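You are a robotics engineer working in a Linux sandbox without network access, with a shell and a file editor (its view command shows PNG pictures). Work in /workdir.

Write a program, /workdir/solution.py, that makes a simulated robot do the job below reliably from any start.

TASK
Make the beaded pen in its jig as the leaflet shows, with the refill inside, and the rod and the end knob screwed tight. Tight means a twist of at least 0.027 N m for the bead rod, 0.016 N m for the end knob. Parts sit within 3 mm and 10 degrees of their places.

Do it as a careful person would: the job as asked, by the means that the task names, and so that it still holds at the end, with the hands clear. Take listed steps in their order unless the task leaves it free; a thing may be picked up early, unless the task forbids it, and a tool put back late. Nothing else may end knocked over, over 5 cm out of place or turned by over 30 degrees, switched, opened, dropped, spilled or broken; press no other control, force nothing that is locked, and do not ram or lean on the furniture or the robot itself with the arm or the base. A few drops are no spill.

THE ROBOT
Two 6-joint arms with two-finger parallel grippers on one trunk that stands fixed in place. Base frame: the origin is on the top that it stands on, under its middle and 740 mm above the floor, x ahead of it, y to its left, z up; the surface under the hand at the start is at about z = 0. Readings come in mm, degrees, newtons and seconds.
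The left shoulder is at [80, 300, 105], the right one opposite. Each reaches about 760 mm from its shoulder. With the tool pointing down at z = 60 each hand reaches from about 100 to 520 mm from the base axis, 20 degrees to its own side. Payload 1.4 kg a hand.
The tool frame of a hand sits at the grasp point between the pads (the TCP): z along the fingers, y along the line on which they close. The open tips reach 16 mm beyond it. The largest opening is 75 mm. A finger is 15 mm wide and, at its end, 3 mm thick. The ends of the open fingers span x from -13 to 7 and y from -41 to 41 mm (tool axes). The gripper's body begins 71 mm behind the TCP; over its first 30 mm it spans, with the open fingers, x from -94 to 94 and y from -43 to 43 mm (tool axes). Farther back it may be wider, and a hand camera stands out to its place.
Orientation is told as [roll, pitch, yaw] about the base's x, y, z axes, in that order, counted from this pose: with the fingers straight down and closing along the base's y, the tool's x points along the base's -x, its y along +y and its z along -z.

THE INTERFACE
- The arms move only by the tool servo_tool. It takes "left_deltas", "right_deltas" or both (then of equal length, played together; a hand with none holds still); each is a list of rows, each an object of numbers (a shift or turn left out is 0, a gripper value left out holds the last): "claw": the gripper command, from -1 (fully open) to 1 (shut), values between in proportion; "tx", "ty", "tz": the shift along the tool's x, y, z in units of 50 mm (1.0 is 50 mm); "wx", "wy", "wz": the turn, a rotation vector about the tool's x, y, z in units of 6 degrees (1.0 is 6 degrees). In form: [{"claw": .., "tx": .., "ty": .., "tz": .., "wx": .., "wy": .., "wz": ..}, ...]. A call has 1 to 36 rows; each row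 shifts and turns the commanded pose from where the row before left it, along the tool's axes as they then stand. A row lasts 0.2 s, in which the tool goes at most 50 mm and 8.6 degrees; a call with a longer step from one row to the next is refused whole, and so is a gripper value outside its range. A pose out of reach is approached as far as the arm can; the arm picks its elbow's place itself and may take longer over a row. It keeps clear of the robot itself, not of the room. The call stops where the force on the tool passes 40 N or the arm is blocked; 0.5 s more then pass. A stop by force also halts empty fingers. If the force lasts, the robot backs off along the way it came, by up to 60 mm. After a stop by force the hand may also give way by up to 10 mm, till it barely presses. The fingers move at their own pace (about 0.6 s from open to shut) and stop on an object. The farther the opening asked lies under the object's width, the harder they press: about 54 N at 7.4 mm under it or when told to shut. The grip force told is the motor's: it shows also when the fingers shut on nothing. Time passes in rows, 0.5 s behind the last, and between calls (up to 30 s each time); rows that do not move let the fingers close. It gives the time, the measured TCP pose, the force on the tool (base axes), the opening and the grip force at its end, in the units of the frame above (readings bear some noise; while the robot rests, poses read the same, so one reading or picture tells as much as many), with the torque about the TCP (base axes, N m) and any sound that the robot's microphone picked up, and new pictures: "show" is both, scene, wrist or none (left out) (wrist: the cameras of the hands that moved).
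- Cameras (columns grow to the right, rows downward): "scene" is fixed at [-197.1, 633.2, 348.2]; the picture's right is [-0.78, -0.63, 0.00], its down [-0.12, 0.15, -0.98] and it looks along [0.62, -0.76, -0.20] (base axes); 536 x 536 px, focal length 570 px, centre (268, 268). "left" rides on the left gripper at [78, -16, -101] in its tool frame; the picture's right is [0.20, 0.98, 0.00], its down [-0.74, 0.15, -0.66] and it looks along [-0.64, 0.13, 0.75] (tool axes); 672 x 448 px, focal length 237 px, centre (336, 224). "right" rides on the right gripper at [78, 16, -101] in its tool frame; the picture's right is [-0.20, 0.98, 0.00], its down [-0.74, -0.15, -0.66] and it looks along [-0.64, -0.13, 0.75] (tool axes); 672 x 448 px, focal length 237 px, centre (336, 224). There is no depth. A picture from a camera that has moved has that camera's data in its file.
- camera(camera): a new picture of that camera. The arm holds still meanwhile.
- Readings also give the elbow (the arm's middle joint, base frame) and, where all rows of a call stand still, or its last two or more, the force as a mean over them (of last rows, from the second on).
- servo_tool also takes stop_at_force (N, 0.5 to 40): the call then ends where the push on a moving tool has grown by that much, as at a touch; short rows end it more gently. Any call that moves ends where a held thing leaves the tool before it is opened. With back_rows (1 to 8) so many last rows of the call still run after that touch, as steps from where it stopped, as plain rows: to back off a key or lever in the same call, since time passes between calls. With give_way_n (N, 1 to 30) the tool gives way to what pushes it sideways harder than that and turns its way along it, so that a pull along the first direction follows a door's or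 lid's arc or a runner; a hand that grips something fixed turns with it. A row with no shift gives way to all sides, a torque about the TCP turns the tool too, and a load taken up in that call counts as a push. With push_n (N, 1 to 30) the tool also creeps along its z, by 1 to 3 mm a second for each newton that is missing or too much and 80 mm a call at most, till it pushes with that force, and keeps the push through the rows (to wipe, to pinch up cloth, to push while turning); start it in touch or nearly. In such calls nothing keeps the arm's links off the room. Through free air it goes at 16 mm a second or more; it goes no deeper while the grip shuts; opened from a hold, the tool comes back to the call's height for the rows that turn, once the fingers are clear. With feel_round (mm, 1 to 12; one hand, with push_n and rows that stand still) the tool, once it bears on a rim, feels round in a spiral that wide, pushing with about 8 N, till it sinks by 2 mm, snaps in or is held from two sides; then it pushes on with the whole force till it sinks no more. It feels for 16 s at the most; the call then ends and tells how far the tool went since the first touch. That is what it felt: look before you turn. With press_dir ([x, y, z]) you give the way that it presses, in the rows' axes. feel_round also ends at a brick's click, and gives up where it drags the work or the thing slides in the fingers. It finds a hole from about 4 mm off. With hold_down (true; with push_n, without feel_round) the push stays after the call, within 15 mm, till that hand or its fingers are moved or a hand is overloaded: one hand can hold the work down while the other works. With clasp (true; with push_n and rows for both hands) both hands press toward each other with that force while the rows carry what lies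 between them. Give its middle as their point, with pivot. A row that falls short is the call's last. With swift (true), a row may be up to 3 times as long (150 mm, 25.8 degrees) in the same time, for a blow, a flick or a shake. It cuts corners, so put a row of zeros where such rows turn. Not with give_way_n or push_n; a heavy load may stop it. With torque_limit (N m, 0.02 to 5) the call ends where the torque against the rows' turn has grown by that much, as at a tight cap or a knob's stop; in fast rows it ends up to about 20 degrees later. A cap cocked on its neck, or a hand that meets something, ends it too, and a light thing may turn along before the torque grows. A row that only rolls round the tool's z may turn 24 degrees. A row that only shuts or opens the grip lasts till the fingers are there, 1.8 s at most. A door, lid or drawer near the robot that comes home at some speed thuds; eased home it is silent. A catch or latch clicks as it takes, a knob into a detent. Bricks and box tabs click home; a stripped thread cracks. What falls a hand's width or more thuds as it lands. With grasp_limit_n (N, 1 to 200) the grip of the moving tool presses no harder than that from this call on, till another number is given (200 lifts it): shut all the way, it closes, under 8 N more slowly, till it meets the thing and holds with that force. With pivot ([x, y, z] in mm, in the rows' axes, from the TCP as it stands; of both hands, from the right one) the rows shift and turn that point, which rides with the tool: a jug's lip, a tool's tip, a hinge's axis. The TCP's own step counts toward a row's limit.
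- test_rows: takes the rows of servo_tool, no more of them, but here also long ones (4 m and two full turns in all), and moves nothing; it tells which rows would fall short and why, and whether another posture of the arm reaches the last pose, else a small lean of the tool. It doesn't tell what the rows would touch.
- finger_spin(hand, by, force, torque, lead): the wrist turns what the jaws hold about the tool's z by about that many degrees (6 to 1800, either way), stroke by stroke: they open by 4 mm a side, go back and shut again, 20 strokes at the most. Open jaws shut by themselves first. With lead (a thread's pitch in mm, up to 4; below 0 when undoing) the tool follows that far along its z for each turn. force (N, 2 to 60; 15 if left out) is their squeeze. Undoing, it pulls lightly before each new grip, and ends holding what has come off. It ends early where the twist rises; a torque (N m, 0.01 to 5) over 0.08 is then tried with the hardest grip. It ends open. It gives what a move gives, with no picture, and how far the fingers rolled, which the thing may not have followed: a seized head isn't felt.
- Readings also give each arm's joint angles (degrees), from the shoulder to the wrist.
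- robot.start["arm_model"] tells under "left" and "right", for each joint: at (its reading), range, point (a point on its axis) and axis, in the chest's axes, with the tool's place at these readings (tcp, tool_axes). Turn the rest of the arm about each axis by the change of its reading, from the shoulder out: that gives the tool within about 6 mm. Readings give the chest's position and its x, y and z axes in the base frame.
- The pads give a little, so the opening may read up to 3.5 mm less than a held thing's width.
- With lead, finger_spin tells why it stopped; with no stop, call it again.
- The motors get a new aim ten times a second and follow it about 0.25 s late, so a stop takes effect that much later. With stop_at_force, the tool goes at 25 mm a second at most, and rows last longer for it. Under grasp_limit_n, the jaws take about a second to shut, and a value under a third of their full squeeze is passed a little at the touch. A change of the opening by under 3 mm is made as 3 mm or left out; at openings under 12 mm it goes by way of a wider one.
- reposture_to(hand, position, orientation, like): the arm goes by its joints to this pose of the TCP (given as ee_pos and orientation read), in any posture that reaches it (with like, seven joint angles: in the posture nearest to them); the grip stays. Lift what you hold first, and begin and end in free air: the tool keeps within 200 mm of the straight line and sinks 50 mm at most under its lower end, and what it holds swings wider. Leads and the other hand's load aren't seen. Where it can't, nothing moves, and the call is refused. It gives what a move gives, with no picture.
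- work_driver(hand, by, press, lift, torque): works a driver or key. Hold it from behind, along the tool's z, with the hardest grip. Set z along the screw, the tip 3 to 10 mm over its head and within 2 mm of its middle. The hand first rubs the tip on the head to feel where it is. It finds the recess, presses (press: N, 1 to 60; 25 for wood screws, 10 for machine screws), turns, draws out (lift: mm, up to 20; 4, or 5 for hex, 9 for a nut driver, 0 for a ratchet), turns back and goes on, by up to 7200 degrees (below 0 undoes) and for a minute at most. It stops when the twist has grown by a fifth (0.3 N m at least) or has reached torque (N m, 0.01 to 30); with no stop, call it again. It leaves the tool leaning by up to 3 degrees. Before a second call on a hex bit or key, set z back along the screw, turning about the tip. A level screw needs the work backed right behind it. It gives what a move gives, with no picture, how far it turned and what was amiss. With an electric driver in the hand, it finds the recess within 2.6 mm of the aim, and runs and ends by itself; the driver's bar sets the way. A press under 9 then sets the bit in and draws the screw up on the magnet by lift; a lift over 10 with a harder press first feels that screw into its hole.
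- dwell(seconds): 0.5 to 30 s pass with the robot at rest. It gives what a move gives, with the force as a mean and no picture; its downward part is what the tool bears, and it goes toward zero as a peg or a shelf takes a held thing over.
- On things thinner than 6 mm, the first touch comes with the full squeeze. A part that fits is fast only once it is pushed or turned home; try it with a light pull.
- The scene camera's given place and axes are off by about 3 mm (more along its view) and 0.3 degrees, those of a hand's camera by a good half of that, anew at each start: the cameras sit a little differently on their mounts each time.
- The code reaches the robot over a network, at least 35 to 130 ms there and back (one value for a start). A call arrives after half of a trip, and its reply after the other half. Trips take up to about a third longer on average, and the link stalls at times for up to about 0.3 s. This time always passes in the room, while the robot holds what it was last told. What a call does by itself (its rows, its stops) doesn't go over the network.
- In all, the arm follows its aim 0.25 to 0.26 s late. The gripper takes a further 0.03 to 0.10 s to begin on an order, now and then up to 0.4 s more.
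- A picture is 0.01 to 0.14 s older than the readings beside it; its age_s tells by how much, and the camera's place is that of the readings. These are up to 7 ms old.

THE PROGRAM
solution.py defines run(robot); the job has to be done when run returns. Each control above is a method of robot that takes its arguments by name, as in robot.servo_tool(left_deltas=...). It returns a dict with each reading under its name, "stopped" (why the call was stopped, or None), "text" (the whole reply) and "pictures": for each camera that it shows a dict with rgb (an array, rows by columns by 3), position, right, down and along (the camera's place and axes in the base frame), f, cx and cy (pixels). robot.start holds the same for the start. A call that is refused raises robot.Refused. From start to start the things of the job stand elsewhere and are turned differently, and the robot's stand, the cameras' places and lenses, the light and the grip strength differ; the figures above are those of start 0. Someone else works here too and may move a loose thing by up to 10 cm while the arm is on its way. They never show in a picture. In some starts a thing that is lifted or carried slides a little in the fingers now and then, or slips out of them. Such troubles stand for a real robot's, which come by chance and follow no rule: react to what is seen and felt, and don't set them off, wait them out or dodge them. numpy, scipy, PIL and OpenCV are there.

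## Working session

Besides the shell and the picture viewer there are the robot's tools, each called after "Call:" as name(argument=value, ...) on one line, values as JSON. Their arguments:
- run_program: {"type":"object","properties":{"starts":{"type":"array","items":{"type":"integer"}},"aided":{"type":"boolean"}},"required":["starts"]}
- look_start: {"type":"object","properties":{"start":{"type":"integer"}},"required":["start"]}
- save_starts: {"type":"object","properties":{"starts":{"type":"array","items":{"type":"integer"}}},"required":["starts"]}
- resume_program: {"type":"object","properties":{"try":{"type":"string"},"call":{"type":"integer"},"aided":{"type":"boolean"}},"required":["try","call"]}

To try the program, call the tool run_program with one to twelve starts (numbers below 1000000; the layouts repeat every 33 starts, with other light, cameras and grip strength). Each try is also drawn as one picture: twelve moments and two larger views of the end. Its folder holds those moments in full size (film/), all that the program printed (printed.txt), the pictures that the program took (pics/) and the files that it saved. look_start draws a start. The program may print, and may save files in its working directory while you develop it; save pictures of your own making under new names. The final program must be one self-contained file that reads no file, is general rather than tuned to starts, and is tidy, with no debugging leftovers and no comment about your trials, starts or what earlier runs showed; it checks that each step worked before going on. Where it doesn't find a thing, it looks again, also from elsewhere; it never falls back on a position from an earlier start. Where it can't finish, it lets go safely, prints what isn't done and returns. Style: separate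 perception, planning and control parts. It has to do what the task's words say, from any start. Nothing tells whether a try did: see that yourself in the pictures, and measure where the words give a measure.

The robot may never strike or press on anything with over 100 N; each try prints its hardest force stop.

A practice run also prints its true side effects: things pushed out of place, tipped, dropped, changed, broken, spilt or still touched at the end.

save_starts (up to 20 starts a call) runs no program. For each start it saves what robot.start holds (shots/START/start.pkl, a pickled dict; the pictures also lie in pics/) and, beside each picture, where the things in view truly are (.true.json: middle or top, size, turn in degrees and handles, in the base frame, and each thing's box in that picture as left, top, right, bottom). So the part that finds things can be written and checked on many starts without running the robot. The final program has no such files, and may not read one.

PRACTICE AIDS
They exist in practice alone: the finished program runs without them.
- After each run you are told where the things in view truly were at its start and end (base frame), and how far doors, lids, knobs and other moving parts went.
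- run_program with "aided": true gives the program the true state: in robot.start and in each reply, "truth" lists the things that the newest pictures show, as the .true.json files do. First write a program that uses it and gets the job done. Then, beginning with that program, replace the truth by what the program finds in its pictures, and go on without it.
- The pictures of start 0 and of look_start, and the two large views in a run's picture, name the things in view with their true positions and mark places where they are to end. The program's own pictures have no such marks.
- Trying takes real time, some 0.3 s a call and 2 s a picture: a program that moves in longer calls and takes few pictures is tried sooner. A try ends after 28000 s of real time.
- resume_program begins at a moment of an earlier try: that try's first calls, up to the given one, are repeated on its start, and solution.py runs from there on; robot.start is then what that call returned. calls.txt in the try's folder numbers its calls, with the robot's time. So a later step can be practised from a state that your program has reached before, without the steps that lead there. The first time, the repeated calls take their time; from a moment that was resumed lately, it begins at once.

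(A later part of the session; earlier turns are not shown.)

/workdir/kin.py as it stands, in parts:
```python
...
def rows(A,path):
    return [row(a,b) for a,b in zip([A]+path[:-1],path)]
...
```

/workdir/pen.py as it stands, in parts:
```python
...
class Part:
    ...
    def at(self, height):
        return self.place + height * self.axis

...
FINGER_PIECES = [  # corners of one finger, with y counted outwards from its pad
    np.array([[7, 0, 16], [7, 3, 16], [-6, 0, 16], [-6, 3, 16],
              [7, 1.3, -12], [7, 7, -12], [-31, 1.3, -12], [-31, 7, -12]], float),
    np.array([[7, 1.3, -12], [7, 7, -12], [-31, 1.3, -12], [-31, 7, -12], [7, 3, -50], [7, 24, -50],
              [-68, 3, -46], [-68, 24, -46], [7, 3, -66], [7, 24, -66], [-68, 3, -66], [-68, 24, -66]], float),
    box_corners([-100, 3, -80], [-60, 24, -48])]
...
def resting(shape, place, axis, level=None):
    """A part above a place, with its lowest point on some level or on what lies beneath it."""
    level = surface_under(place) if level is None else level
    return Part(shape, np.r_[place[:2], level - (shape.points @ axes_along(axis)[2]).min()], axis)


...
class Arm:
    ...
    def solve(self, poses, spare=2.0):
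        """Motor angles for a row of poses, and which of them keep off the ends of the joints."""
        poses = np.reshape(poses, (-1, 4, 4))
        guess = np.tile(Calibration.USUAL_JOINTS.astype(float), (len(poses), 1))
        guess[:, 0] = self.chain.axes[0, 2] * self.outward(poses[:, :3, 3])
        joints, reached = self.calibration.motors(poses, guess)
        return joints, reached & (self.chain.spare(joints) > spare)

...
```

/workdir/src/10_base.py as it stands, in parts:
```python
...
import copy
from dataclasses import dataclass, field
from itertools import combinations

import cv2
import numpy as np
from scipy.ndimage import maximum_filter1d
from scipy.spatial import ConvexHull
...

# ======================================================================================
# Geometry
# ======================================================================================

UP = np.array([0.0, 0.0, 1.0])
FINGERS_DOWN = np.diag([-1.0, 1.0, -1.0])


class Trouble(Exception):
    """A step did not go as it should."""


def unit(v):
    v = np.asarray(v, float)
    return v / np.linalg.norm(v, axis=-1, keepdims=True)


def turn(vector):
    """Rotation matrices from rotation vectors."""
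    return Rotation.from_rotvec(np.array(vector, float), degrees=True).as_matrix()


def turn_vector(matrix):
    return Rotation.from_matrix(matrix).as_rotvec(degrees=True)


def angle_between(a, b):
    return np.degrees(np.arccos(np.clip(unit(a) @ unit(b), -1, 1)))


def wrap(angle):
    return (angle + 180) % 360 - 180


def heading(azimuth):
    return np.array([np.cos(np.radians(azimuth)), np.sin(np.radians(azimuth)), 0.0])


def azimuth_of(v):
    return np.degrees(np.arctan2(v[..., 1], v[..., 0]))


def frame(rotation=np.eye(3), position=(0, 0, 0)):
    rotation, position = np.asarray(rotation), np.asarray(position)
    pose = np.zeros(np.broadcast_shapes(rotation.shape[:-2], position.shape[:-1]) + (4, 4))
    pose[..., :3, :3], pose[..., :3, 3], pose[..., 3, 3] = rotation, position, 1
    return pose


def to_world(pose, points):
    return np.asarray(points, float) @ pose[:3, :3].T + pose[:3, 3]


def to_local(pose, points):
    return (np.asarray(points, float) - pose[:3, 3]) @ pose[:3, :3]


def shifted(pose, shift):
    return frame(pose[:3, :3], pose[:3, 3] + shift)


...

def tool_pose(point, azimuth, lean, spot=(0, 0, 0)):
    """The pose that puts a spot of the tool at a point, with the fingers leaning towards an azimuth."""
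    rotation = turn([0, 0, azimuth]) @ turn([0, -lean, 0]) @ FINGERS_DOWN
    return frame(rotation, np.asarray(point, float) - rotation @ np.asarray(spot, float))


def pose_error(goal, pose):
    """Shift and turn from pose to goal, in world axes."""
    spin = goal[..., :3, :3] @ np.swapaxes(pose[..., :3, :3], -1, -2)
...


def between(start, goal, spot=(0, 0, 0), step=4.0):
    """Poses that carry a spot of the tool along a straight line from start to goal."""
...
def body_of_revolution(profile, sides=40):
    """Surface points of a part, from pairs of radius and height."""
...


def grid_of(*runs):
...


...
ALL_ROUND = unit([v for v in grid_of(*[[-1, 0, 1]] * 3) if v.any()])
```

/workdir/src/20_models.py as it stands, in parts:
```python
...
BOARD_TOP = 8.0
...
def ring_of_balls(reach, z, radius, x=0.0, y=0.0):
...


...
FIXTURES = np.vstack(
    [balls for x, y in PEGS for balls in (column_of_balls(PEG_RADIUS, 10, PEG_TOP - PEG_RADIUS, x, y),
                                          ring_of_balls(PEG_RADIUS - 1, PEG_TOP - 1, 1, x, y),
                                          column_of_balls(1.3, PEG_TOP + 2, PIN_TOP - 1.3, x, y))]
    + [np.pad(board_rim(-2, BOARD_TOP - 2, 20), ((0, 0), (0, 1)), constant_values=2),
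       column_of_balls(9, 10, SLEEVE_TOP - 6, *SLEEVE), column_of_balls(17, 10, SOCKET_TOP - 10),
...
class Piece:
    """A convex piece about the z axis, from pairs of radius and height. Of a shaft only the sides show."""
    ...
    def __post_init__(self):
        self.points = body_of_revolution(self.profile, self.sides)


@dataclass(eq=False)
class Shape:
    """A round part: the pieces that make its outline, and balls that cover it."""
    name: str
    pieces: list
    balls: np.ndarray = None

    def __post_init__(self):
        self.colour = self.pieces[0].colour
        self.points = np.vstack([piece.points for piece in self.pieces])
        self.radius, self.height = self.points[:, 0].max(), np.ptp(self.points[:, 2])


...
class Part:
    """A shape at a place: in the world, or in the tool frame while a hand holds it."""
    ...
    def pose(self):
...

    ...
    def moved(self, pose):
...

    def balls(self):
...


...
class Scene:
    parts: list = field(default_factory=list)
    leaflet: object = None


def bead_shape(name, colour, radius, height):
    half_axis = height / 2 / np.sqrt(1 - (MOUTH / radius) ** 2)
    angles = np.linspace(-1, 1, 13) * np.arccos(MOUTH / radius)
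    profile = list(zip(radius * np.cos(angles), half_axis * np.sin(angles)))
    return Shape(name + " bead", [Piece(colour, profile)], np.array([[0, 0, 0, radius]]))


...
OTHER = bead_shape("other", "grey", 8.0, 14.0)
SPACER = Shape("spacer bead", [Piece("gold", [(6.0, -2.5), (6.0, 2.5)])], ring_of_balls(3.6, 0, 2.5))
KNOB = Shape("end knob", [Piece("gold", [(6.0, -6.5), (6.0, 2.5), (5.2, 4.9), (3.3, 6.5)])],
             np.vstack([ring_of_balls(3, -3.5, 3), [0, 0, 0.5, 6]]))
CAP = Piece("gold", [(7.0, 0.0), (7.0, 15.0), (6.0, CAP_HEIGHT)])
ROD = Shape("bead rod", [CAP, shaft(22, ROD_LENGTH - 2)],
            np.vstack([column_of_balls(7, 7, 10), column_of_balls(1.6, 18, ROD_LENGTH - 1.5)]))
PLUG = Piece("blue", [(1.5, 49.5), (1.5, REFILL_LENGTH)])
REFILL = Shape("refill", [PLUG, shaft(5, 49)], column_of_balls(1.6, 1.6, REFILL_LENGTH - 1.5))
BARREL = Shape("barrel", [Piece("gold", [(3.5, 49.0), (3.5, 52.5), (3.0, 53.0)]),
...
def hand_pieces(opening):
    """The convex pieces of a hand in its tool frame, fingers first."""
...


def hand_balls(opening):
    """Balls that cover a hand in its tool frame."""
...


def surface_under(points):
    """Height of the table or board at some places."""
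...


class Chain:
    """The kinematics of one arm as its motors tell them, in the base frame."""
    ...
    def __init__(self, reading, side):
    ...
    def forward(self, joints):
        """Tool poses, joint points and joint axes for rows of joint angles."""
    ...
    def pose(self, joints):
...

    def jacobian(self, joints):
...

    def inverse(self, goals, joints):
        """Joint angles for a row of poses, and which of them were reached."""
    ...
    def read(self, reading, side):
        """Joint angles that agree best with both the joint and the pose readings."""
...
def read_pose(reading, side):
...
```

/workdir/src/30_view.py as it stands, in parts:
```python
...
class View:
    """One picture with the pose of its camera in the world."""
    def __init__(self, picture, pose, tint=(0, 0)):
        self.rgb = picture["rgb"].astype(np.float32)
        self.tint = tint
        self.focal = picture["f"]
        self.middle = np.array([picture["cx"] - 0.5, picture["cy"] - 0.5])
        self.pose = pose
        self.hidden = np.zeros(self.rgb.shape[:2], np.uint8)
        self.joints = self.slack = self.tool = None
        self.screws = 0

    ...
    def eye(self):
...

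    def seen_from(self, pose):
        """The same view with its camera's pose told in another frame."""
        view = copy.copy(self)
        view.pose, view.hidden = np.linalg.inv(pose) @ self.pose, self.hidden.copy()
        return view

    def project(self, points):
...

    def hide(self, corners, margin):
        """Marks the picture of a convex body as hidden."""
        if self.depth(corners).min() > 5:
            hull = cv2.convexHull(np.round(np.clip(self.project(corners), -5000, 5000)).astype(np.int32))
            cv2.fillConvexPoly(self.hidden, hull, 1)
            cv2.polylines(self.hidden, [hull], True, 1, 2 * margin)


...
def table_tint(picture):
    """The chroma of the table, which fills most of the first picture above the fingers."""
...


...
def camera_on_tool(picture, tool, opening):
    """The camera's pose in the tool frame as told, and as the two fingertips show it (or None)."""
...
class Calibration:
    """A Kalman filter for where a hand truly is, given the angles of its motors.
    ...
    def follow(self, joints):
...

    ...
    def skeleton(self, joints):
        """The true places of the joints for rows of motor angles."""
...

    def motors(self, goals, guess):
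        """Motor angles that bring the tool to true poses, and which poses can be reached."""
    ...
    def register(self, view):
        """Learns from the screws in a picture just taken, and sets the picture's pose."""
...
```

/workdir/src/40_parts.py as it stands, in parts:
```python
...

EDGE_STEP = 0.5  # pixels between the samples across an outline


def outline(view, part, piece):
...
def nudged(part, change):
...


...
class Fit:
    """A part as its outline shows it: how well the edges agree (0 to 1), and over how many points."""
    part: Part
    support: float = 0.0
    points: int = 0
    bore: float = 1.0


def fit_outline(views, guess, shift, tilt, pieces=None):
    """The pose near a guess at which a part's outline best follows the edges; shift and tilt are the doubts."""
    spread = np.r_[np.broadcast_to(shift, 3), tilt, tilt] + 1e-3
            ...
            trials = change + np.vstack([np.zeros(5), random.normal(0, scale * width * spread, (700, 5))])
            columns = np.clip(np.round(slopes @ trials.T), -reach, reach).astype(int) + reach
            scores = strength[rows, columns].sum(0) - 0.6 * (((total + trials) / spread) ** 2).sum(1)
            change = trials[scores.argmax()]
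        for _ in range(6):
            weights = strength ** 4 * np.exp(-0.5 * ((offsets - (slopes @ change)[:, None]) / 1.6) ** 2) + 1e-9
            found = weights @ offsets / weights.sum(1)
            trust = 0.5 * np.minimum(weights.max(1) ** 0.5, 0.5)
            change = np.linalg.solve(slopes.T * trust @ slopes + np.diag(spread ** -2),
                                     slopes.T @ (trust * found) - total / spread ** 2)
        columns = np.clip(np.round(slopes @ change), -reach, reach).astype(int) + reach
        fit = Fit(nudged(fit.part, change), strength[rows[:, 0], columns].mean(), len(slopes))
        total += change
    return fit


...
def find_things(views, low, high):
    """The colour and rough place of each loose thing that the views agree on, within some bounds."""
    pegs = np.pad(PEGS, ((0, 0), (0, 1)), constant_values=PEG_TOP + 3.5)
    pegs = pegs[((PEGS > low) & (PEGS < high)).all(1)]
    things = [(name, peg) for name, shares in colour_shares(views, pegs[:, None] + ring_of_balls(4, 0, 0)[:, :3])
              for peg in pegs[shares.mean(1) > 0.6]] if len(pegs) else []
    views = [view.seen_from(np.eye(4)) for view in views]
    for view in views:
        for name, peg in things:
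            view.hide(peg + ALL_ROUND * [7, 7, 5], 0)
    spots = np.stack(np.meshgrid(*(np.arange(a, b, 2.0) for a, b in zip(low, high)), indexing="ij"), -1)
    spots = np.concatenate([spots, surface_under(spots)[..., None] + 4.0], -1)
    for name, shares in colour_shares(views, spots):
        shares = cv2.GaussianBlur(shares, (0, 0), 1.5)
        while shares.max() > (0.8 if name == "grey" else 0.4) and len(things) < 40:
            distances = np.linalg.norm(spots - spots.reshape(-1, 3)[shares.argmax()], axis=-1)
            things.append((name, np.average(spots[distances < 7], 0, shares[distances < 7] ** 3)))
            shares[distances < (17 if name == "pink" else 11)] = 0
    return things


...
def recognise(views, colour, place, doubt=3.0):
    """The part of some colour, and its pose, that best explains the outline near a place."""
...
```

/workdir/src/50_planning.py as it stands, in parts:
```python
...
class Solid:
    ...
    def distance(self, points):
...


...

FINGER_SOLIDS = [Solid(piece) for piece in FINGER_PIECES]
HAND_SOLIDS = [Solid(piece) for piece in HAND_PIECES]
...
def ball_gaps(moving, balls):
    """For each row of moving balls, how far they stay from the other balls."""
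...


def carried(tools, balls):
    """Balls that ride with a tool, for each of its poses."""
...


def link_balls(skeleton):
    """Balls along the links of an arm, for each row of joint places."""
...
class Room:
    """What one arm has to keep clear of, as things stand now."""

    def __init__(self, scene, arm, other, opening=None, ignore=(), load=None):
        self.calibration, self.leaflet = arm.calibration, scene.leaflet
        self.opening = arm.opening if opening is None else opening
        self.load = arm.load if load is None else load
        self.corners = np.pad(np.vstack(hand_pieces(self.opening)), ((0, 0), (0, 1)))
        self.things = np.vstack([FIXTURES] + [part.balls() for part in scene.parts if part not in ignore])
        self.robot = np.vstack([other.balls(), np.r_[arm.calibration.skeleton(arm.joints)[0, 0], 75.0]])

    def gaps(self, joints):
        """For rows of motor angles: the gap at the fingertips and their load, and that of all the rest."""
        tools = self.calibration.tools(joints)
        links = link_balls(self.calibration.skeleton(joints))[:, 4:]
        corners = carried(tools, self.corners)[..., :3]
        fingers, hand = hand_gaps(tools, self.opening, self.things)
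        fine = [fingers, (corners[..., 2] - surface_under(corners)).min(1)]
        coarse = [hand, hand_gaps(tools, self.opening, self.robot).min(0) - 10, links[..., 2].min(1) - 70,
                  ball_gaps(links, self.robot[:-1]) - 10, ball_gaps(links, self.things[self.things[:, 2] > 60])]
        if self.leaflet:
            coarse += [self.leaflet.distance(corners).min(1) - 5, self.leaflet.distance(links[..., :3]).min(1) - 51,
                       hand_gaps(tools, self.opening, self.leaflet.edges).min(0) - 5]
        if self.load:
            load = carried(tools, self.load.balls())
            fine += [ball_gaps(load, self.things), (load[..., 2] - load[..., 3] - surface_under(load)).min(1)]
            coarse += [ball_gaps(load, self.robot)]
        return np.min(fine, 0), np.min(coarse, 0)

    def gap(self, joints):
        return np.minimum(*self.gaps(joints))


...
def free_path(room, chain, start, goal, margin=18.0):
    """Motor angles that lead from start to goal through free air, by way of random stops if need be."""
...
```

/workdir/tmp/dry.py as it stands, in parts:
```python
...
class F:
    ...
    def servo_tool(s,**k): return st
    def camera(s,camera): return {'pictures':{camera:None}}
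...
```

```bash
cd /workdir && python3 - <<'E'
import re
def sub(path, old, new, count=1):
    s=open(path).read(); assert s.count(old)>=1,(path,old); open(path,'w').write(s.replace(old,new,count))
# base
sub('src/10_base.py','''def tool_pose(point''','''def swing(start, goal):
    """The smallest rotations that take directions to others."""
    normal = np.cross(start, goal)
    sine = np.linalg.norm(normal, axis=-1, keepdims=True) + 1e-12
    return turn(normal / sine * np.degrees(np.arctan2(sine, (start * goal).sum(-1, keepdims=True))))


def turned_about(pose, point, vectors):
    """Poses that result from turning a pose about a point."""
    rotations = turn(vectors)
    return frame(rotations, point - rotations @ point) @ pose


def tool_pose(point''')
sub('src/10_base.py','''    return frame(pose[:3, :3], pose[:3, 3] + shift)''','''    return frame(pose[..., :3, :3], pose[..., :3, 3] + shift)''')
# models
sub('src/20_models.py','''    """A round part: the pieces that make its outline, and balls that cover it."""
    name: str
    pieces: list
    balls: np.ndarray = None

    def __post_init__(self):
        self.colour = self.pieces[0].colour
        self.points = np.vstack([piece.points for piece in self.pieces])
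        self.radius, self.height = self.points[:, 0].max(), np.ptp(self.points[:, 2])
''','''    """A round part: the pieces of its outline, balls that cover it, and where and how it is held."""
    name: str
    pieces: list
    balls: np.ndarray = None
    grip: float = 0.0
    width: float = 3.0
    is_ball: bool = False
    either_way_up: bool = False

    def __post_init__(self):
        self.colour = self.pieces[0].colour
        self.points = np.vstack([piece.points for piece in self.pieces])
        self.foot, self.height = self.points[:, 2].min(), np.ptp(self.points[:, 2])
''')
sub('src/20_models.py','''        self.points = body_of_revolution(self.profile, self.sides)
''','''        self.points = body_of_revolution(self.profile, self.sides)

    def raised(self, rise):
        return Piece(self.colour, [(r, z + rise) for r, z in self.profile], self.sides, self.shaft)
''')
sub('src/20_models.py','''    return Shape(name + " bead", [Piece(colour, profile)], np.array([[0, 0, 0, radius]]))''','''    return Shape(name + " bead", [Piece(colour, profile)], np.array([[0, 0, 0, radius]]), 0, 2 * radius, True, True)''')
sub('src/20_models.py','''ring_of_balls(3.6, 0, 2.5))''','''ring_of_balls(3.6, 0, 2.5),
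               width=12, either_way_up=True)''')
sub('src/20_models.py','''[0, 0, 0.5, 6]]))''','''[0, 0, 0.5, 6]]), grip=-1.5, width=12)''')
sub('src/20_models.py','''ROD_LENGTH - 1.5)]))''','''ROD_LENGTH - 1.5)]), grip=45)''')
sub('src/20_models.py','''REFILL_LENGTH - 1.5))''','''REFILL_LENGTH - 1.5), grip=56)''')
# view
sub('src/30_view.py','''        self.hidden = np.zeros(self.rgb.shape[:2], np.uint8)
''','''        self.hidden, self.screens = np.zeros(self.rgb.shape[:2], np.uint8), []
''')
sub('src/30_view.py','''    def seen_from(self, pose):
        """The same view with its camera's pose told in another frame."""
        view = copy.copy(self)
        view.pose, view.hidden = np.linalg.inv(pose) @ self.pose, self.hidden.copy()
        return view
''','''    def behind(self, screens):
        """The same view with other convex bodies hiding parts of it."""
        view = copy.copy(self)
        view.hidden, view.screens = np.zeros_like(self.hidden), []
        for corners in screens:
            view.hide(corners)
        return view

    def between_fingers(self, tool):
        """The same view without the screens that lie beyond the middle plane of a hand."""
        side = np.sign(to_local(tool, self.eye)[1])
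        return self.behind([corners for corners in self.screens if (side * to_local(tool, corners)[:, 1]).max() > 0])
''')
sub('src/30_view.py','''    def hide(self, corners, margin):
        """Marks the picture of a convex body as hidden."""
''','''    def hide(self, corners, margin=2):
        """Marks the picture of a convex body as hidden."""
        self.screens.append(corners)
''')
sub('src/30_view.py','''            cv2.polylines(self.hidden, [hull], True, 1, 2 * margin)''','''            cv2.polylines(self.hidden, [hull], True, 1, 2 * margin - 1)''')
# parts
sub('src/40_parts.py','''    views = [view.seen_from(np.eye(4)) for view in views]
    for view in views:
        for name, peg in things:
            view.hide(peg + ALL_ROUND * [7, 7, 5], 0)
''','''    views = [view.behind(view.screens + [peg + ALL_ROUND * [6, 6, 4] for _, peg in things]) for view in views]
''')
sub('src/40_parts.py','''    bore: float = 1.0

''','''    bore: float = 1.0
    change: np.ndarray = None
    information: np.ndarray = None

''')
sub('src/40_parts.py','''            change = np.linalg.solve(slopes.T * trust @ slopes + np.diag(spread ** -2),
                                     slopes.T @ (trust * found) - total / spread ** 2)
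        columns = np.clip(np.round(slopes @ change), -reach, reach).astype(int) + reach
        fit = Fit(nudged(fit.part, change), strength[rows[:, 0], columns].mean(), len(slopes))
        total += change
    return fit
''','''            information = slopes.T * trust @ slopes + np.diag(spread ** -2)
            change = np.linalg.solve(information, slopes.T @ (trust * found) - total / spread ** 2)
        columns = np.clip(np.round(slopes @ change), -reach, reach).astype(int) + reach
        total = total + change
        fit = Fit(nudged(guess, total), strength[rows[:, 0], columns].mean(), len(slopes), 1.0, total, information)
    return fit


def measure(views, guess, shift, tilt, pieces=None):
    """A part as all the views show it, or None. Each view is fitted alone, so that they need not quite agree."""
    fits = [fit_outline([view], guess, shift, tilt, pieces) for view in views]
    if min(fit.support for fit in fits) < PLAIN or min(fit.points for fit in fits) < 10:
        return None
    prior = np.diag((np.r_[np.broadcast_to(shift, 3), tilt, tilt] + 1e-3) ** -2)
    information = sum(fit.information for fit in fits) - (len(fits) - 1) * prior
    return nudged(guess, np.linalg.solve(information, sum(fit.information @ fit.change for fit in fits)))
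''')
sub('src/40_parts.py','''EDGE_STEP = 0.5  # pixels between the samples across an outline
''','''EDGE_STEP = 0.5  # pixels between the samples across an outline
PLAIN = 0.3  # the least support for an outline that is really there
''')
s=open('src/40_parts.py').read()
s+='''
def find_parts(views, low, high, screens):
    """The loose parts that the views show within some bounds; the screens cover what is known already."""
    views = [view.behind(view.screens + screens) for view in views]
    fits = [recognise(views, colour, place) for colour, place in find_things(views, low, high)]
    parts = []
    for fit in sorted((fit for fit in fits if fit and fit.support > PLAIN), key=lambda fit: -fit.support):
        if all(np.linalg.norm(fit.part.place - part.place) > 8 for part in parts):
            parts.append(fit.part)
    return parts


'''
open('src/40_parts.py','w').write(s)
# planning
sub('src/50_planning.py','''    def __init__(self, scene, arm, other, opening=None, ignore=(), load=None):
        self.calibration, self.leaflet = arm.calibration, scene.leaflet
        self.opening = arm.opening if opening is None else opening
        self.load = arm.load if load is None else load
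        self.corners = np.pad(np.vstack(hand_pieces(self.opening)), ((0, 0), (0, 1)))
        self.things = np.vstack([FIXTURES] + [part.balls() for part in scene.parts if part not in ignore])
        self.robot = np.vstack([other.balls(), np.r_[arm.calibration.skeleton(arm.joints)[0, 0], 75.0]])

    def gaps(self, joints):
        """For rows of motor angles: the gap at the fingertips and their load, and that of all the rest."""
''','''    def __init__(self, scene, arm, opening, load=None, ignore=None, alone=False):
        self.calibration, self.leaflet = arm.calibration, scene.leaflet
        self.opening, self.load = opening, load
        self.corners = np.pad(np.vstack(hand_pieces(opening)), ((0, 0), (0, 1)))
        self.things = np.vstack([FIXTURES] + [part.balls() for part in scene.things() if part is not ignore])
        self.robot = np.vstack([np.r_[arm.other.foot, FOOT_RADIUS] if alone else arm.other.balls(),
                                np.r_[arm.foot, FOOT_RADIUS]])

    def gaps(self, joints):
        """For rows of motor angles: the gap beside the fingers and their load, beneath them, and that of the rest."""
''')
sub('src/50_planning.py','''        fine = [fingers, (corners[..., 2] - surface_under(corners)).min(1)]
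''','''        fine, floor = [fingers], [(corners[..., 2] - surface_under(corners)).min(1)]
''')
sub('src/50_planning.py','''            fine += [ball_gaps(load, self.things), (load[..., 2] - load[..., 3] - surface_under(load)).min(1)]
            coarse += [ball_gaps(load, self.robot)]
        return np.min(fine, 0), np.min(coarse, 0)

    def gap(self, joints):
        return np.minimum(*self.gaps(joints))
''','''            fine += [ball_gaps(load, self.things)]
            floor += [(load[..., 2] - load[..., 3] - surface_under(load)).min(1)]
            coarse += [ball_gaps(load, self.robot)]
        return np.min(fine, 0), np.min(floor, 0), np.min(coarse + [corners[:, 20:, 2].min(1) - BOARD_TOP], 0)

    def gap(self, joints):
        fine, floor, coarse = self.gaps(joints)
        return np.min([fine, np.where(floor > 25, floor - 12.5, floor / 2), coarse], 0)
''')
sub('src/50_planning.py','''FINGER_SOLIDS =''','''FOOT_RADIUS = 75.0
FINGER_SOLIDS =''')
sub('src/20_models.py','''    parts: list = field(default_factory=list)
    leaflet: object = None
''','''    """All that is known to stand about: the loose parts, the pen so far and the leaflet."""
    parts: list = field(default_factory=list)
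    pen: Part = None
    leaflet: object = None

    def things(self):
        return self.parts + [self.pen] if self.pen else self.parts
''')
E
grep -n "radius" src/*.py | grep -v "^src/20\|^src/10" | head; python3 - <<'E'
import sys; sys.path.insert(0,'/workdir')
import pickle,numpy as np
d=pickle.load(open('/workdir/shots/0/start.pkl','rb'))
print(d['arm_model']['left']['point'], d['arm_model']['left']['axis'],d['arm_model']['right']['axis'][0])
E
```

```text
src/40_parts.py:128:        inner, outer = (view.project(bead.place + ends * height + rings * radius)
src/40_parts.py:129:                        for height, radius in ((half, MOUTH - 1.2), (half - 0.7, MOUTH + 1.2)))
[[60.0, 300.0, -40.9], [80.0, 299.8, 0.0], [80.0, 299.8, 0.0], [195.3, 299.0, 237.5], [446.9, 297.3, 255.1], [484.5, 297.0, 180.1], [444.2, 297.2, 145.8]] [[0.0, 0.0, -1.0], [0.007, 1.0, 0.0], [0.0, 0.0, 0.0], [0.007, 1.0, 0.0], [0.007, 1.0, 0.0], [0.9997, -0.007, -0.0255], [0.0255, 0.0023, 0.9997]] [0.0, 0.0, 1.0]
```

```bash
cd /workdir && python3 - <<'E'
def sub(path, old, new, count=1):
    s=open(path).read(); assert s.count(old)>=1,(path,old); open(path,'w').write(s.replace(old,new,count))
p='src/50_planning.py'
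sub(p,'''        fine, floor = [fingers], [(corners[..., 2] - surface_under(corners)).min(1)]
        coarse = [hand, ''','''        heights = corners[..., 2] - surface_under(corners)
        fine, floor = [fingers], [heights[:, :FINGERTIP_CORNERS].min(1)]
        coarse = [hand, heights[:, FINGERTIP_CORNERS:].min(1),
                  ''')
sub(p,'''np.min(coarse + [corners[:, 20:, 2].min(1) - BOARD_TOP], 0)''','''np.min(coarse, 0)''')
sub(p,'''np.where(floor > 25, floor - 12.5, floor / 2)''','''floor / 2''')
sub(p,'''FOOT_RADIUS = 75.0
''','''FOOT_RADIUS = 75.0
FINGERTIP_CORNERS = 2 * len(FINGER_PIECES[0])
''')
open('src/55_grasps.py','w').write('''# ======================================================================================
# Planning: grasps, holds and viewpoints
# ======================================================================================

GRIP_SPOT = np.array([1.5, 0.0, 11.0])  # the place between the pads at which parts are held
HOVER = 50.0  # how far back a hand stands before it closes in on a part


@dataclass
class Seat:
    """Where a part's origin comes down: it starts at entry and may drop the last of the way to end."""
    entry: np.ndarray
    end: np.ndarray
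    drop: float = 0.0
    twist: float = 0.0  # how far the hand must be able to turn there, either way
    axis: np.ndarray = field(default_factory=UP.copy)


@dataclass
class Hold:
    """How a hand presents its load at a seat, and how far short of the end it has to let go."""
    score: float
    azimuth: float
    short: float


@dataclass
class Grasp:
    """How a hand takes a part: the pose and opening at the part, and the part's pose in the hand."""
    score: float
    arm: object
    tool: np.ndarray
    opening: float
    load: Part


def presenting(load, point, azimuths, axis=UP):
    """Tool poses that stand a held part at a point along an axis, with the hand turned to some azimuths."""
    upright = swing(FINGERS_DOWN @ load.axis, UP) @ FINGERS_DOWN
    rotations = swing(UP, axis) @ turn(np.multiply.outer(azimuths, UP)) @ upright
    return frame(rotations, point - rotations @ load.place)


def lean_of(tools):
    return np.degrees(np.arccos(np.clip(-tools[..., 2, 2], -1, 1)))


def hold_options(arm, loads, seat):
    """For each load and each of some azimuths: how well the arm can reach a seat, or minus infinity."""
    offsets = np.arange(-105, 106, 15)
    azimuths = arm.outward(seat.end) + offsets
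    tools = np.array([presenting(load, seat.entry, azimuths, seat.axis) for load in loads])
    joints, reached = arm.solve(tools, 3.0)
    spare = np.where(reached, arm.chain.spare(joints), -np.inf).reshape(tools.shape[:2])
    spare = minimum_filter1d(spare, 1 + 2 * int(seat.twist // 15), axis=1, mode="constant", cval=-np.inf)
    askew = np.abs(wrap(azimuth_of(-tools[..., :3, 0] + tools[..., :3, 2]) - arm.outward(seat.end)))
    return azimuths, 0.2 * np.minimum(spare, 10) - 0.02 * askew - 0.05 * np.abs(lean_of(tools) - 24)


def plan_hold(scene, arm, load, seat, ignore=None):
    """The best way for an arm to bring its load down on a seat and draw back from it, or None."""
    azimuths, (scores,) = hold_options(arm, [load], seat)
    length = np.linalg.norm(seat.entry - seat.end)
    shorts = np.linspace(length, 0, int(length / 1.5) + 2)
    rooms = [Room(scene, arm, load.shape.width + gap, ignore=ignore, alone=True) for gap in (0, 7)]
    best = None
    for index in np.argsort(-scores)[:min(5, np.isfinite(scores).sum())]:
        if best and best.score > scores[index]:
            break
        bottom = presenting(load, seat.end, azimuths[index], seat.axis)
        joints, good = arm.solve(shifted(bottom, np.outer(shorts / length, seat.entry - seat.end)))
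        for fine, floor, coarse in (room.gaps(joints) for room in rooms):
            good &= (fine > 0.3) & (floor > 0.3) & (coarse > 5)
        short = shorts[np.cumprod(good).sum() - 1]
        score = scores[index] - 0.04 * short
        if good[0] and short <= seat.drop and (best is None or score > best.score):
            best = Hold(score, azimuths[index], short)
    return best


def grasp_pose(part, azimuth, lean):
    """The tool pose that holds a part, raised till the fingertips clear what it lies on."""
    tool = tool_pose(part.at(part.shape.grip), azimuth, lean, GRIP_SPOT)
    lowest = to_world(tool, FINGER_PIECES[0])[:, 2].min()
    return shifted(tool, UP * max(0.0, surface_under(part.place) + 0.7 - lowest))


def grasp_options(scene, arm, part):
    """The grasps with which an arm can come at a part, shut on it and lift it."""
    outward = arm.outward(part.place)
    azimuths = outward + np.arange(-105, 106, 15)
    if abs(part.axis[2]) < 0.99:
        azimuths = np.r_[azimuths, azimuth_of(part.axis) + np.array([0, 180])]
    across = np.abs(np.array([heading(azimuth + 90) for azimuth in azimuths]) @ part.axis)
    choices = grid_of(azimuths[across < (0.5 if part.shape.is_ball else 0.09)], np.arange(-30, 46, 5))
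    tools = np.array([grasp_pose(part, azimuth, lean) for azimuth, lean in choices])
    stages = np.array([tools, shifted(tools, -HOVER * tools[:, :3, 2]), shifted(tools, 40 * UP)])
    joints, reached = arm.solve(stages)
    keep = reached.reshape(3, -1).all(0)
    if not keep.any():
        return []
    joints, tools, choices = joints.reshape(3, -1, 6)[:, keep], tools[keep], choices[keep]
    ease = 0.1 * np.minimum(arm.chain.spare(joints).min(0), 10) - 0.01 * np.abs(wrap(choices[:, 0] - outward))
    ease -= 2 * np.abs(tools[:, :3, 1] @ part.axis) + 0.01 * np.linalg.norm(part.place - arm.foot)
    shut = np.array([Room(scene, arm, part.shape.width, ignore=part, alone=True).gaps(stage) for stage in joints[::2]])
    openings, scores = part.shape.width + np.array([12, 8, 5]), []
    for opening in openings:
        room = Room(scene, arm, opening, alone=True)
        fine, floor, coarse = np.concatenate([[room.gaps(stage) for stage in joints[:2]], shut]).min(0)
        score = ease + np.minimum(fine, 4) + 0.3 * np.minimum(coarse, 12) + 0.01 * opening
        scores.append(np.where((fine > 0.8) & (floor > 0.4) & (coarse > 4), score, -np.inf))
    grasps = []
    for tool, score, opening in zip(tools, np.max(scores, 0), openings[np.argmax(scores, 0)]):
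        load = part.moved(np.linalg.inv(tool))
        for sign in (1, -1) if part.shape.either_way_up else (1,):
            if np.isfinite(score) and sign * load.axis[2] < 0.1:
                grasps.append(Grasp(score, arm, tool, opening, Part(load.shape, load.place, sign * load.axis)))
    return grasps


def choose_grasp(scene, part, grasps, seat):
    """Of some grasps of one arm, the best from which the part can be brought to a seat, or None."""
    if not grasps:
        return None
    keys = np.round([8 * grasp.load.axis for grasp in grasps], 1)
    _, first, kinds = np.unique(keys, axis=0, return_index=True, return_inverse=True)
    reach = hold_options(grasps[0].arm, [grasps[index].load for index in first], seat)[1].max(1)
    scores = np.array([grasp.score for grasp in grasps]) + reach[kinds.ravel()]
    best, tried = None, set()
    for index in np.argsort(-scores)[:np.isfinite(scores).sum()]:
        grasp, kind = grasps[index], kinds.ravel()[index]
        if len(tried) > 12 or best and best.score > scores[index]:
            break
        hold = None if kind in tried else plan_hold(scene, grasp.arm, grasp.load, seat, part)
        tried.add(kind)
        if hold and (best is None or grasp.score + hold.score > best.score):
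            best = replace(grasp, score=grasp.score + hold.score)
    return best


def free_spots(scene, arm, ignore=None):
    """Bare places on the table, those first that lie handiest for an arm."""
    spots = grid_of(np.arange(-140, 61, 20), np.arange(-340, 341, 20), [0])
    things = np.vstack([FIXTURES] + [part.balls() for part in scene.things() if part is not ignore])
    clear = ball_gaps(np.pad(spots, ((0, 0), (0, 1)))[:, None], things)
    spots = spots[(clear > 35) & (surface_under(spots) == 0)]
    reach = [np.linalg.norm((spots - foot)[:, :2], axis=1) for foot in (arm.foot, arm.other.foot)]
    return spots[np.argsort(np.abs(reach[0] - 280) + 0.3 * reach[1])]


def table_seat(shape, spot, axis=UP):
    end = resting(shape, spot, axis).place
    return Seat(end + 30 * UP, end, drop=3.0, axis=axis)


def viewpoints(arm, place, distances, leans):
    """Motor angles and camera places from which an arm's camera has a place in plain view."""
    choices = grid_of(arm.outward(place) + np.arange(-90, 91, 15), leans, distances)
    sight = arm.calibration.mount[:3, 3] + np.outer(choices[:, 2], unit([-0.36, 0, 0.93]))
    tools = np.array([tool_pose(place, azimuth, lean, spot) for (azimuth, lean, _), spot in zip(choices, sight)])
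    joints, reached = arm.solve(tools, 3.0)
    return joints[reached], (tools[reached] @ arm.calibration.mount)[:, :3, 3]


def plan_look(scene, arm, place, earlier):
    """Motor angles for a close look at a place on the table, from another side than some earlier looks."""
    joints, eyes = viewpoints(arm, place, (190, 230, 280), (-20, -10, 0, 10, 20, 30))
    if not len(joints):
        return None
    rays = unit(eyes - place)
    news = np.min([np.linalg.norm(rays - unit(eye - place), axis=1) for eye in earlier] + [np.full(len(rays), 0.6)], 0)
    score = news - np.linalg.norm(eyes - place, axis=1) / 500 + 0.3 * rays[:, 2]
    score[Room(scene, arm, arm.opening).gap(joints) < 20] = -np.inf
    return joints[score.argmax()] if np.isfinite(score.max()) else None


def plan_watch(scene, arm, holder, way):
    """Motor angles from which an arm sees the other one's load well, and is out of the way it will take."""
    load = holder.load.moved(holder.tool)
    place = load.at(load.shape.foot)
    joints, eyes = viewpoints(arm, place, (165, 195, 230, 270), (15, 25, 35, 45, 55))
    if not len(joints):
        return None
    rim = to_world(holder.load.pose, load.shape.pieces[0].points[::5])
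    lines = rim[:, None] + unit(to_local(holder.tool, eyes)[:, None] - rim)[:, :, None] * np.arange(3, 90, 5)[:, None]
    beside = np.abs(lines) * [0, 1, 0] + lines * [1, 0, 1] - [0, holder.opening / 2, 0]
    covered = np.min([solid.distance(beside) for solid in FINGER_SOLIDS], 0) < 1
    seen = 1 - covered.any(-1).mean(-1)
    own = unit((to_world(holder.tool, holder.calibration.mount[:3, 3]) - place)[:2])
    rays = unit(eyes - place)
    crossing = np.abs(rays[:, 0] * own[1] - rays[:, 1] * own[0])
    score = np.log(np.minimum(seen, 0.6) * np.minimum(crossing, 0.7) + 1e-3) - np.linalg.norm(eyes - place, axis=1) / 200
    room = Room(scene, arm, arm.opening)
    room.robot = np.vstack([holder.balls(holder.solve(shifted(holder.tool, way))[0][0]), room.robot])
    score[room.gap(joints) < 18] = -np.inf
    return joints[score.argmax()] if np.isfinite(score.max()) else None


''')
sub('src/10_base.py','import dataclass, field','import dataclass, field, replace')
sub('src/10_base.py','import maximum_filter1d','import maximum_filter1d, minimum_filter1d')
sub('src/10_base.py','from itertools import combinations\n','')

open('src/60_arm.py','w').write('''# ======================================================================================
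# Control: the arms
# ======================================================================================

class Arm:
    """One arm: its readings, its camera and its moves, in true poses of the world frame."""

    def __init__(self, robot, side, scene):
        self.robot, self.side, self.scene = robot, side, scene
        self.chain = Chain(robot.start, side)
        self.calibration = Calibration(self.chain)
        self.other = self.load = None
        self.mounts = []
        self.tint = table_tint(robot.start["pictures"][side])
        self.read(robot.start)
        self.aim = self.joints  # the motor angles that the present command is believed to stand for

    def read(self, reading):
        self.reading = reading
        self.joints = self.chain.read(reading, self.side)
        self.opening = reading[self.side + "_opening"]
        self.calibration.follow(self.joints)

    @property
    def tool(self):
        return self.calibration.tools(self.joints)[0]

    @property
    def foot(self):
        return self.calibration.skeleton(self.joints)[0, 0]

    def balls(self, joints=None):
        joints = self.joints if joints is None else joints
        riding = np.vstack([hand_balls(self.opening)] + ([self.load.balls()] if self.load else []))
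        return np.vstack([link_balls(self.calibration.skeleton(joints))[0],
                          carried(self.calibration.tools(joints), riding)[0]])

    def outward(self, point):
        """The azimuth from the arm's foot to a point."""
        return azimuth_of(np.asarray(point) - self.foot)

    def solve(self, poses, spare=2.0):
        """Motor angles for a row of poses, and which of them keep off the ends of the joints."""
        poses = np.reshape(poses, (-1, 4, 4))
        guess = np.tile(Calibration.USUAL_JOINTS.astype(float), (len(poses), 1))
        guess[:, 0] = self.chain.axes[0, 2] * self.outward(poses[:, :3, 3])
        guess[:, 5] = wrap(azimuth_of(-poses[:, :3, 0]) - self.outward(poses[:, :3, 3])) * self.chain.axes[5, 2] / 2
        joints, reached = self.calibration.motors(poses, guess)
        return joints, reached & (self.chain.spare(joints) > spare)

    def posed(self, point, azimuth, lean):
        """Motor angles for a pose in the base frame, given as for the left arm."""
        sign = 1 if self.side == "left" else -1
        goal = tool_pose(np.multiply(point, [1, sign, 1]), sign * azimuth, lean)
        return self.chain.inverse(goal[None], Calibration.USUAL_JOINTS)[0][0]

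    def take_in(self, picture):
        """A view from a picture of this hand's camera, at the pose that the motors tell."""
        told, measured = camera_on_tool(picture, read_pose(self.reading, self.side), self.opening)
        if measured is not None and self.opening > 74 and len(self.mounts) < 9:
            self.mounts.append(measured[:3, 3])
            self.calibration.mount = frame(told[:3, :3], np.median(self.mounts, 0))
        elif not self.mounts:
            self.calibration.mount = told
        view = View(picture, self.tool @ self.calibration.mount, self.tint)
        view.joints, view.slack, view.tool = self.joints, self.calibration.slack, self.tool
        return view.behind([to_world(view.tool, piece) for piece in hand_pieces(self.opening)[:7]])

    def snap(self):
        return self.take_in(self.robot.camera(camera=self.side)["pictures"][self.side])

    def look(self):
        """A view whose pose is registered to the boards, with both hands hidden in it."""
        view = self.snap()
        self.calibration.register(view)
        return view.behind([to_world(view.tool, piece) for piece in hand_pieces(self.opening)[:7]]
                           + [to_world(self.other.tool, piece) for piece in hand_pieces(self.other.opening)])

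    def send(self, rows, **options):
        """Plays rows; tells whether they ran to their end."""
        for first in range(0, len(rows), 36):
            reply = self.robot.servo_tool(**{self.side + "_deltas": rows[first:first + 36]}, **options)
            self.read(reply)
            self.other.read(reply)
            if reply["stopped"] or np.abs(self.joints - self.aim).max() > 6 and first + 36 >= len(rows):
                self.aim = self.joints
                return False
        return True

    def rows_along(self, path, speed, spin=36.0):
        """Rows that follow a path of motor angles, easing in and out, at mm and degrees a second."""
        path = np.vstack([self.aim, path])
        poses = self.chain.forward(path)[0]
        steps = pose_error(poses[1:], poses[:-1])
        times = np.max([np.linalg.norm(steps[:, :3], axis=1) / speed, np.linalg.norm(steps[:, 3:], axis=1) / spin,
                        np.abs(np.diff(path, axis=0)).max(1) / (1.5 * spin)], 0)
        clock = np.r_[0, np.cumsum(times + 1e-9)]
        count = int(clock[-1] / 0.2) + (3 if clock[-1] > 0.6 else 1)
        shares = np.minimum(np.minimum(np.arange(count), np.arange(count)[::-1]) + 1, 3 if count > 5 else 1)
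        marks = np.r_[0, np.cumsum(shares)] / shares.sum() * clock[-1]
        poses = self.chain.forward(np.column_stack([np.interp(marks, clock, column) for column in path.T]))[0]
        moves = np.linalg.inv(poses[:-1]) @ poses[1:]
        values = np.hstack([moves[:, :3, 3] / 50, turn_vector(moves[:, :3, :3]) / 6])
        self.aim = path[-1]
        return [dict(zip(("tx", "ty", "tz", "wx", "wy", "wz"), row)) for row in values.tolist()]

    def rows_through(self, poses, speed, spin=36.0):
        joints, reached = self.solve(poses, 0.5)
        if not reached.all():
            raise Trouble("a place is out of the %s arm's reach" % self.side)
        return self.rows_along(joints, speed, spin)

    def rows_to(self, goal, speed=40.0):
        return self.rows_through(between(self.calibration.tools(self.aim)[0], goal, GRIP_SPOT), speed)

    def move(self, rows, trust=0.4):
        """Plays rows in free air, and learns from where they end how the command has drifted."""
        if not self.send(rows):
            raise Trouble("the %s arm was stopped on its way" % self.side)
        self.aim = self.aim + trust * (self.joints - self.aim)

    def travel(self, joints, opening=None):
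        """Goes round what is in the way to some motor angles, setting the fingers as it goes."""
        room = Room(self.scene, self, max(opening or 0, self.opening), self.load)
        legs = free_path(room, self.chain, self.joints, joints)
        rows = [row for leg in legs for row in self.rows_along(leg, 130 if self.load else 190)]
        if opening is not None:
            rows[0]["claw"] = 1 - opening / 37.5
        self.move(rows + [{}] * max(0, 4 - len(rows)))

    def slide(self, goal, speed=40.0, trust=0.4):
        self.move(self.rows_to(goal, speed), trust)

    def settle(self, goal, spot, back, tolerance, tries=5):
        """Slides to a pose, and comes in anew from a little way back till a spot of the tool is near enough."""
        for attempt in range(tries):
            away = self.rows_to(shifted(goal, back)) + [{}] if attempt else []
            self.move(away + self.rows_to(goal), 0.6)
            miss = to_world(goal, spot) - to_world(self.tool, spot)
            if np.linalg.norm(miss / tolerance) < 1 + 0.15 * attempt:
                break
        return miss

    def dipped(self, depth):
        """Motor angles that lower the hand by the shoulder alone; one joint moves truer than several."""
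        shoulder = np.eye(6)[1]
        return self.aim - depth * shoulder / self.chain.jacobian(self.aim)[1][0, 2, 1]

    def fingers(self, opening, force=None):
        """Opens the fingers to a width, or shuts them with a force; tells the width that they come to."""
        options = {} if force is None else {"grasp_limit_n": force}
        self.send([{"claw": 1 - opening / 37.5}, {}], **options)
        return self.opening


''')
E
cat build.py
```

```text
import glob
open('/workdir/pen.py','w').write(''.join(open(f).read() for f in sorted(glob.glob('/workdir/src/*.py'))).rstrip()+'\n')
```

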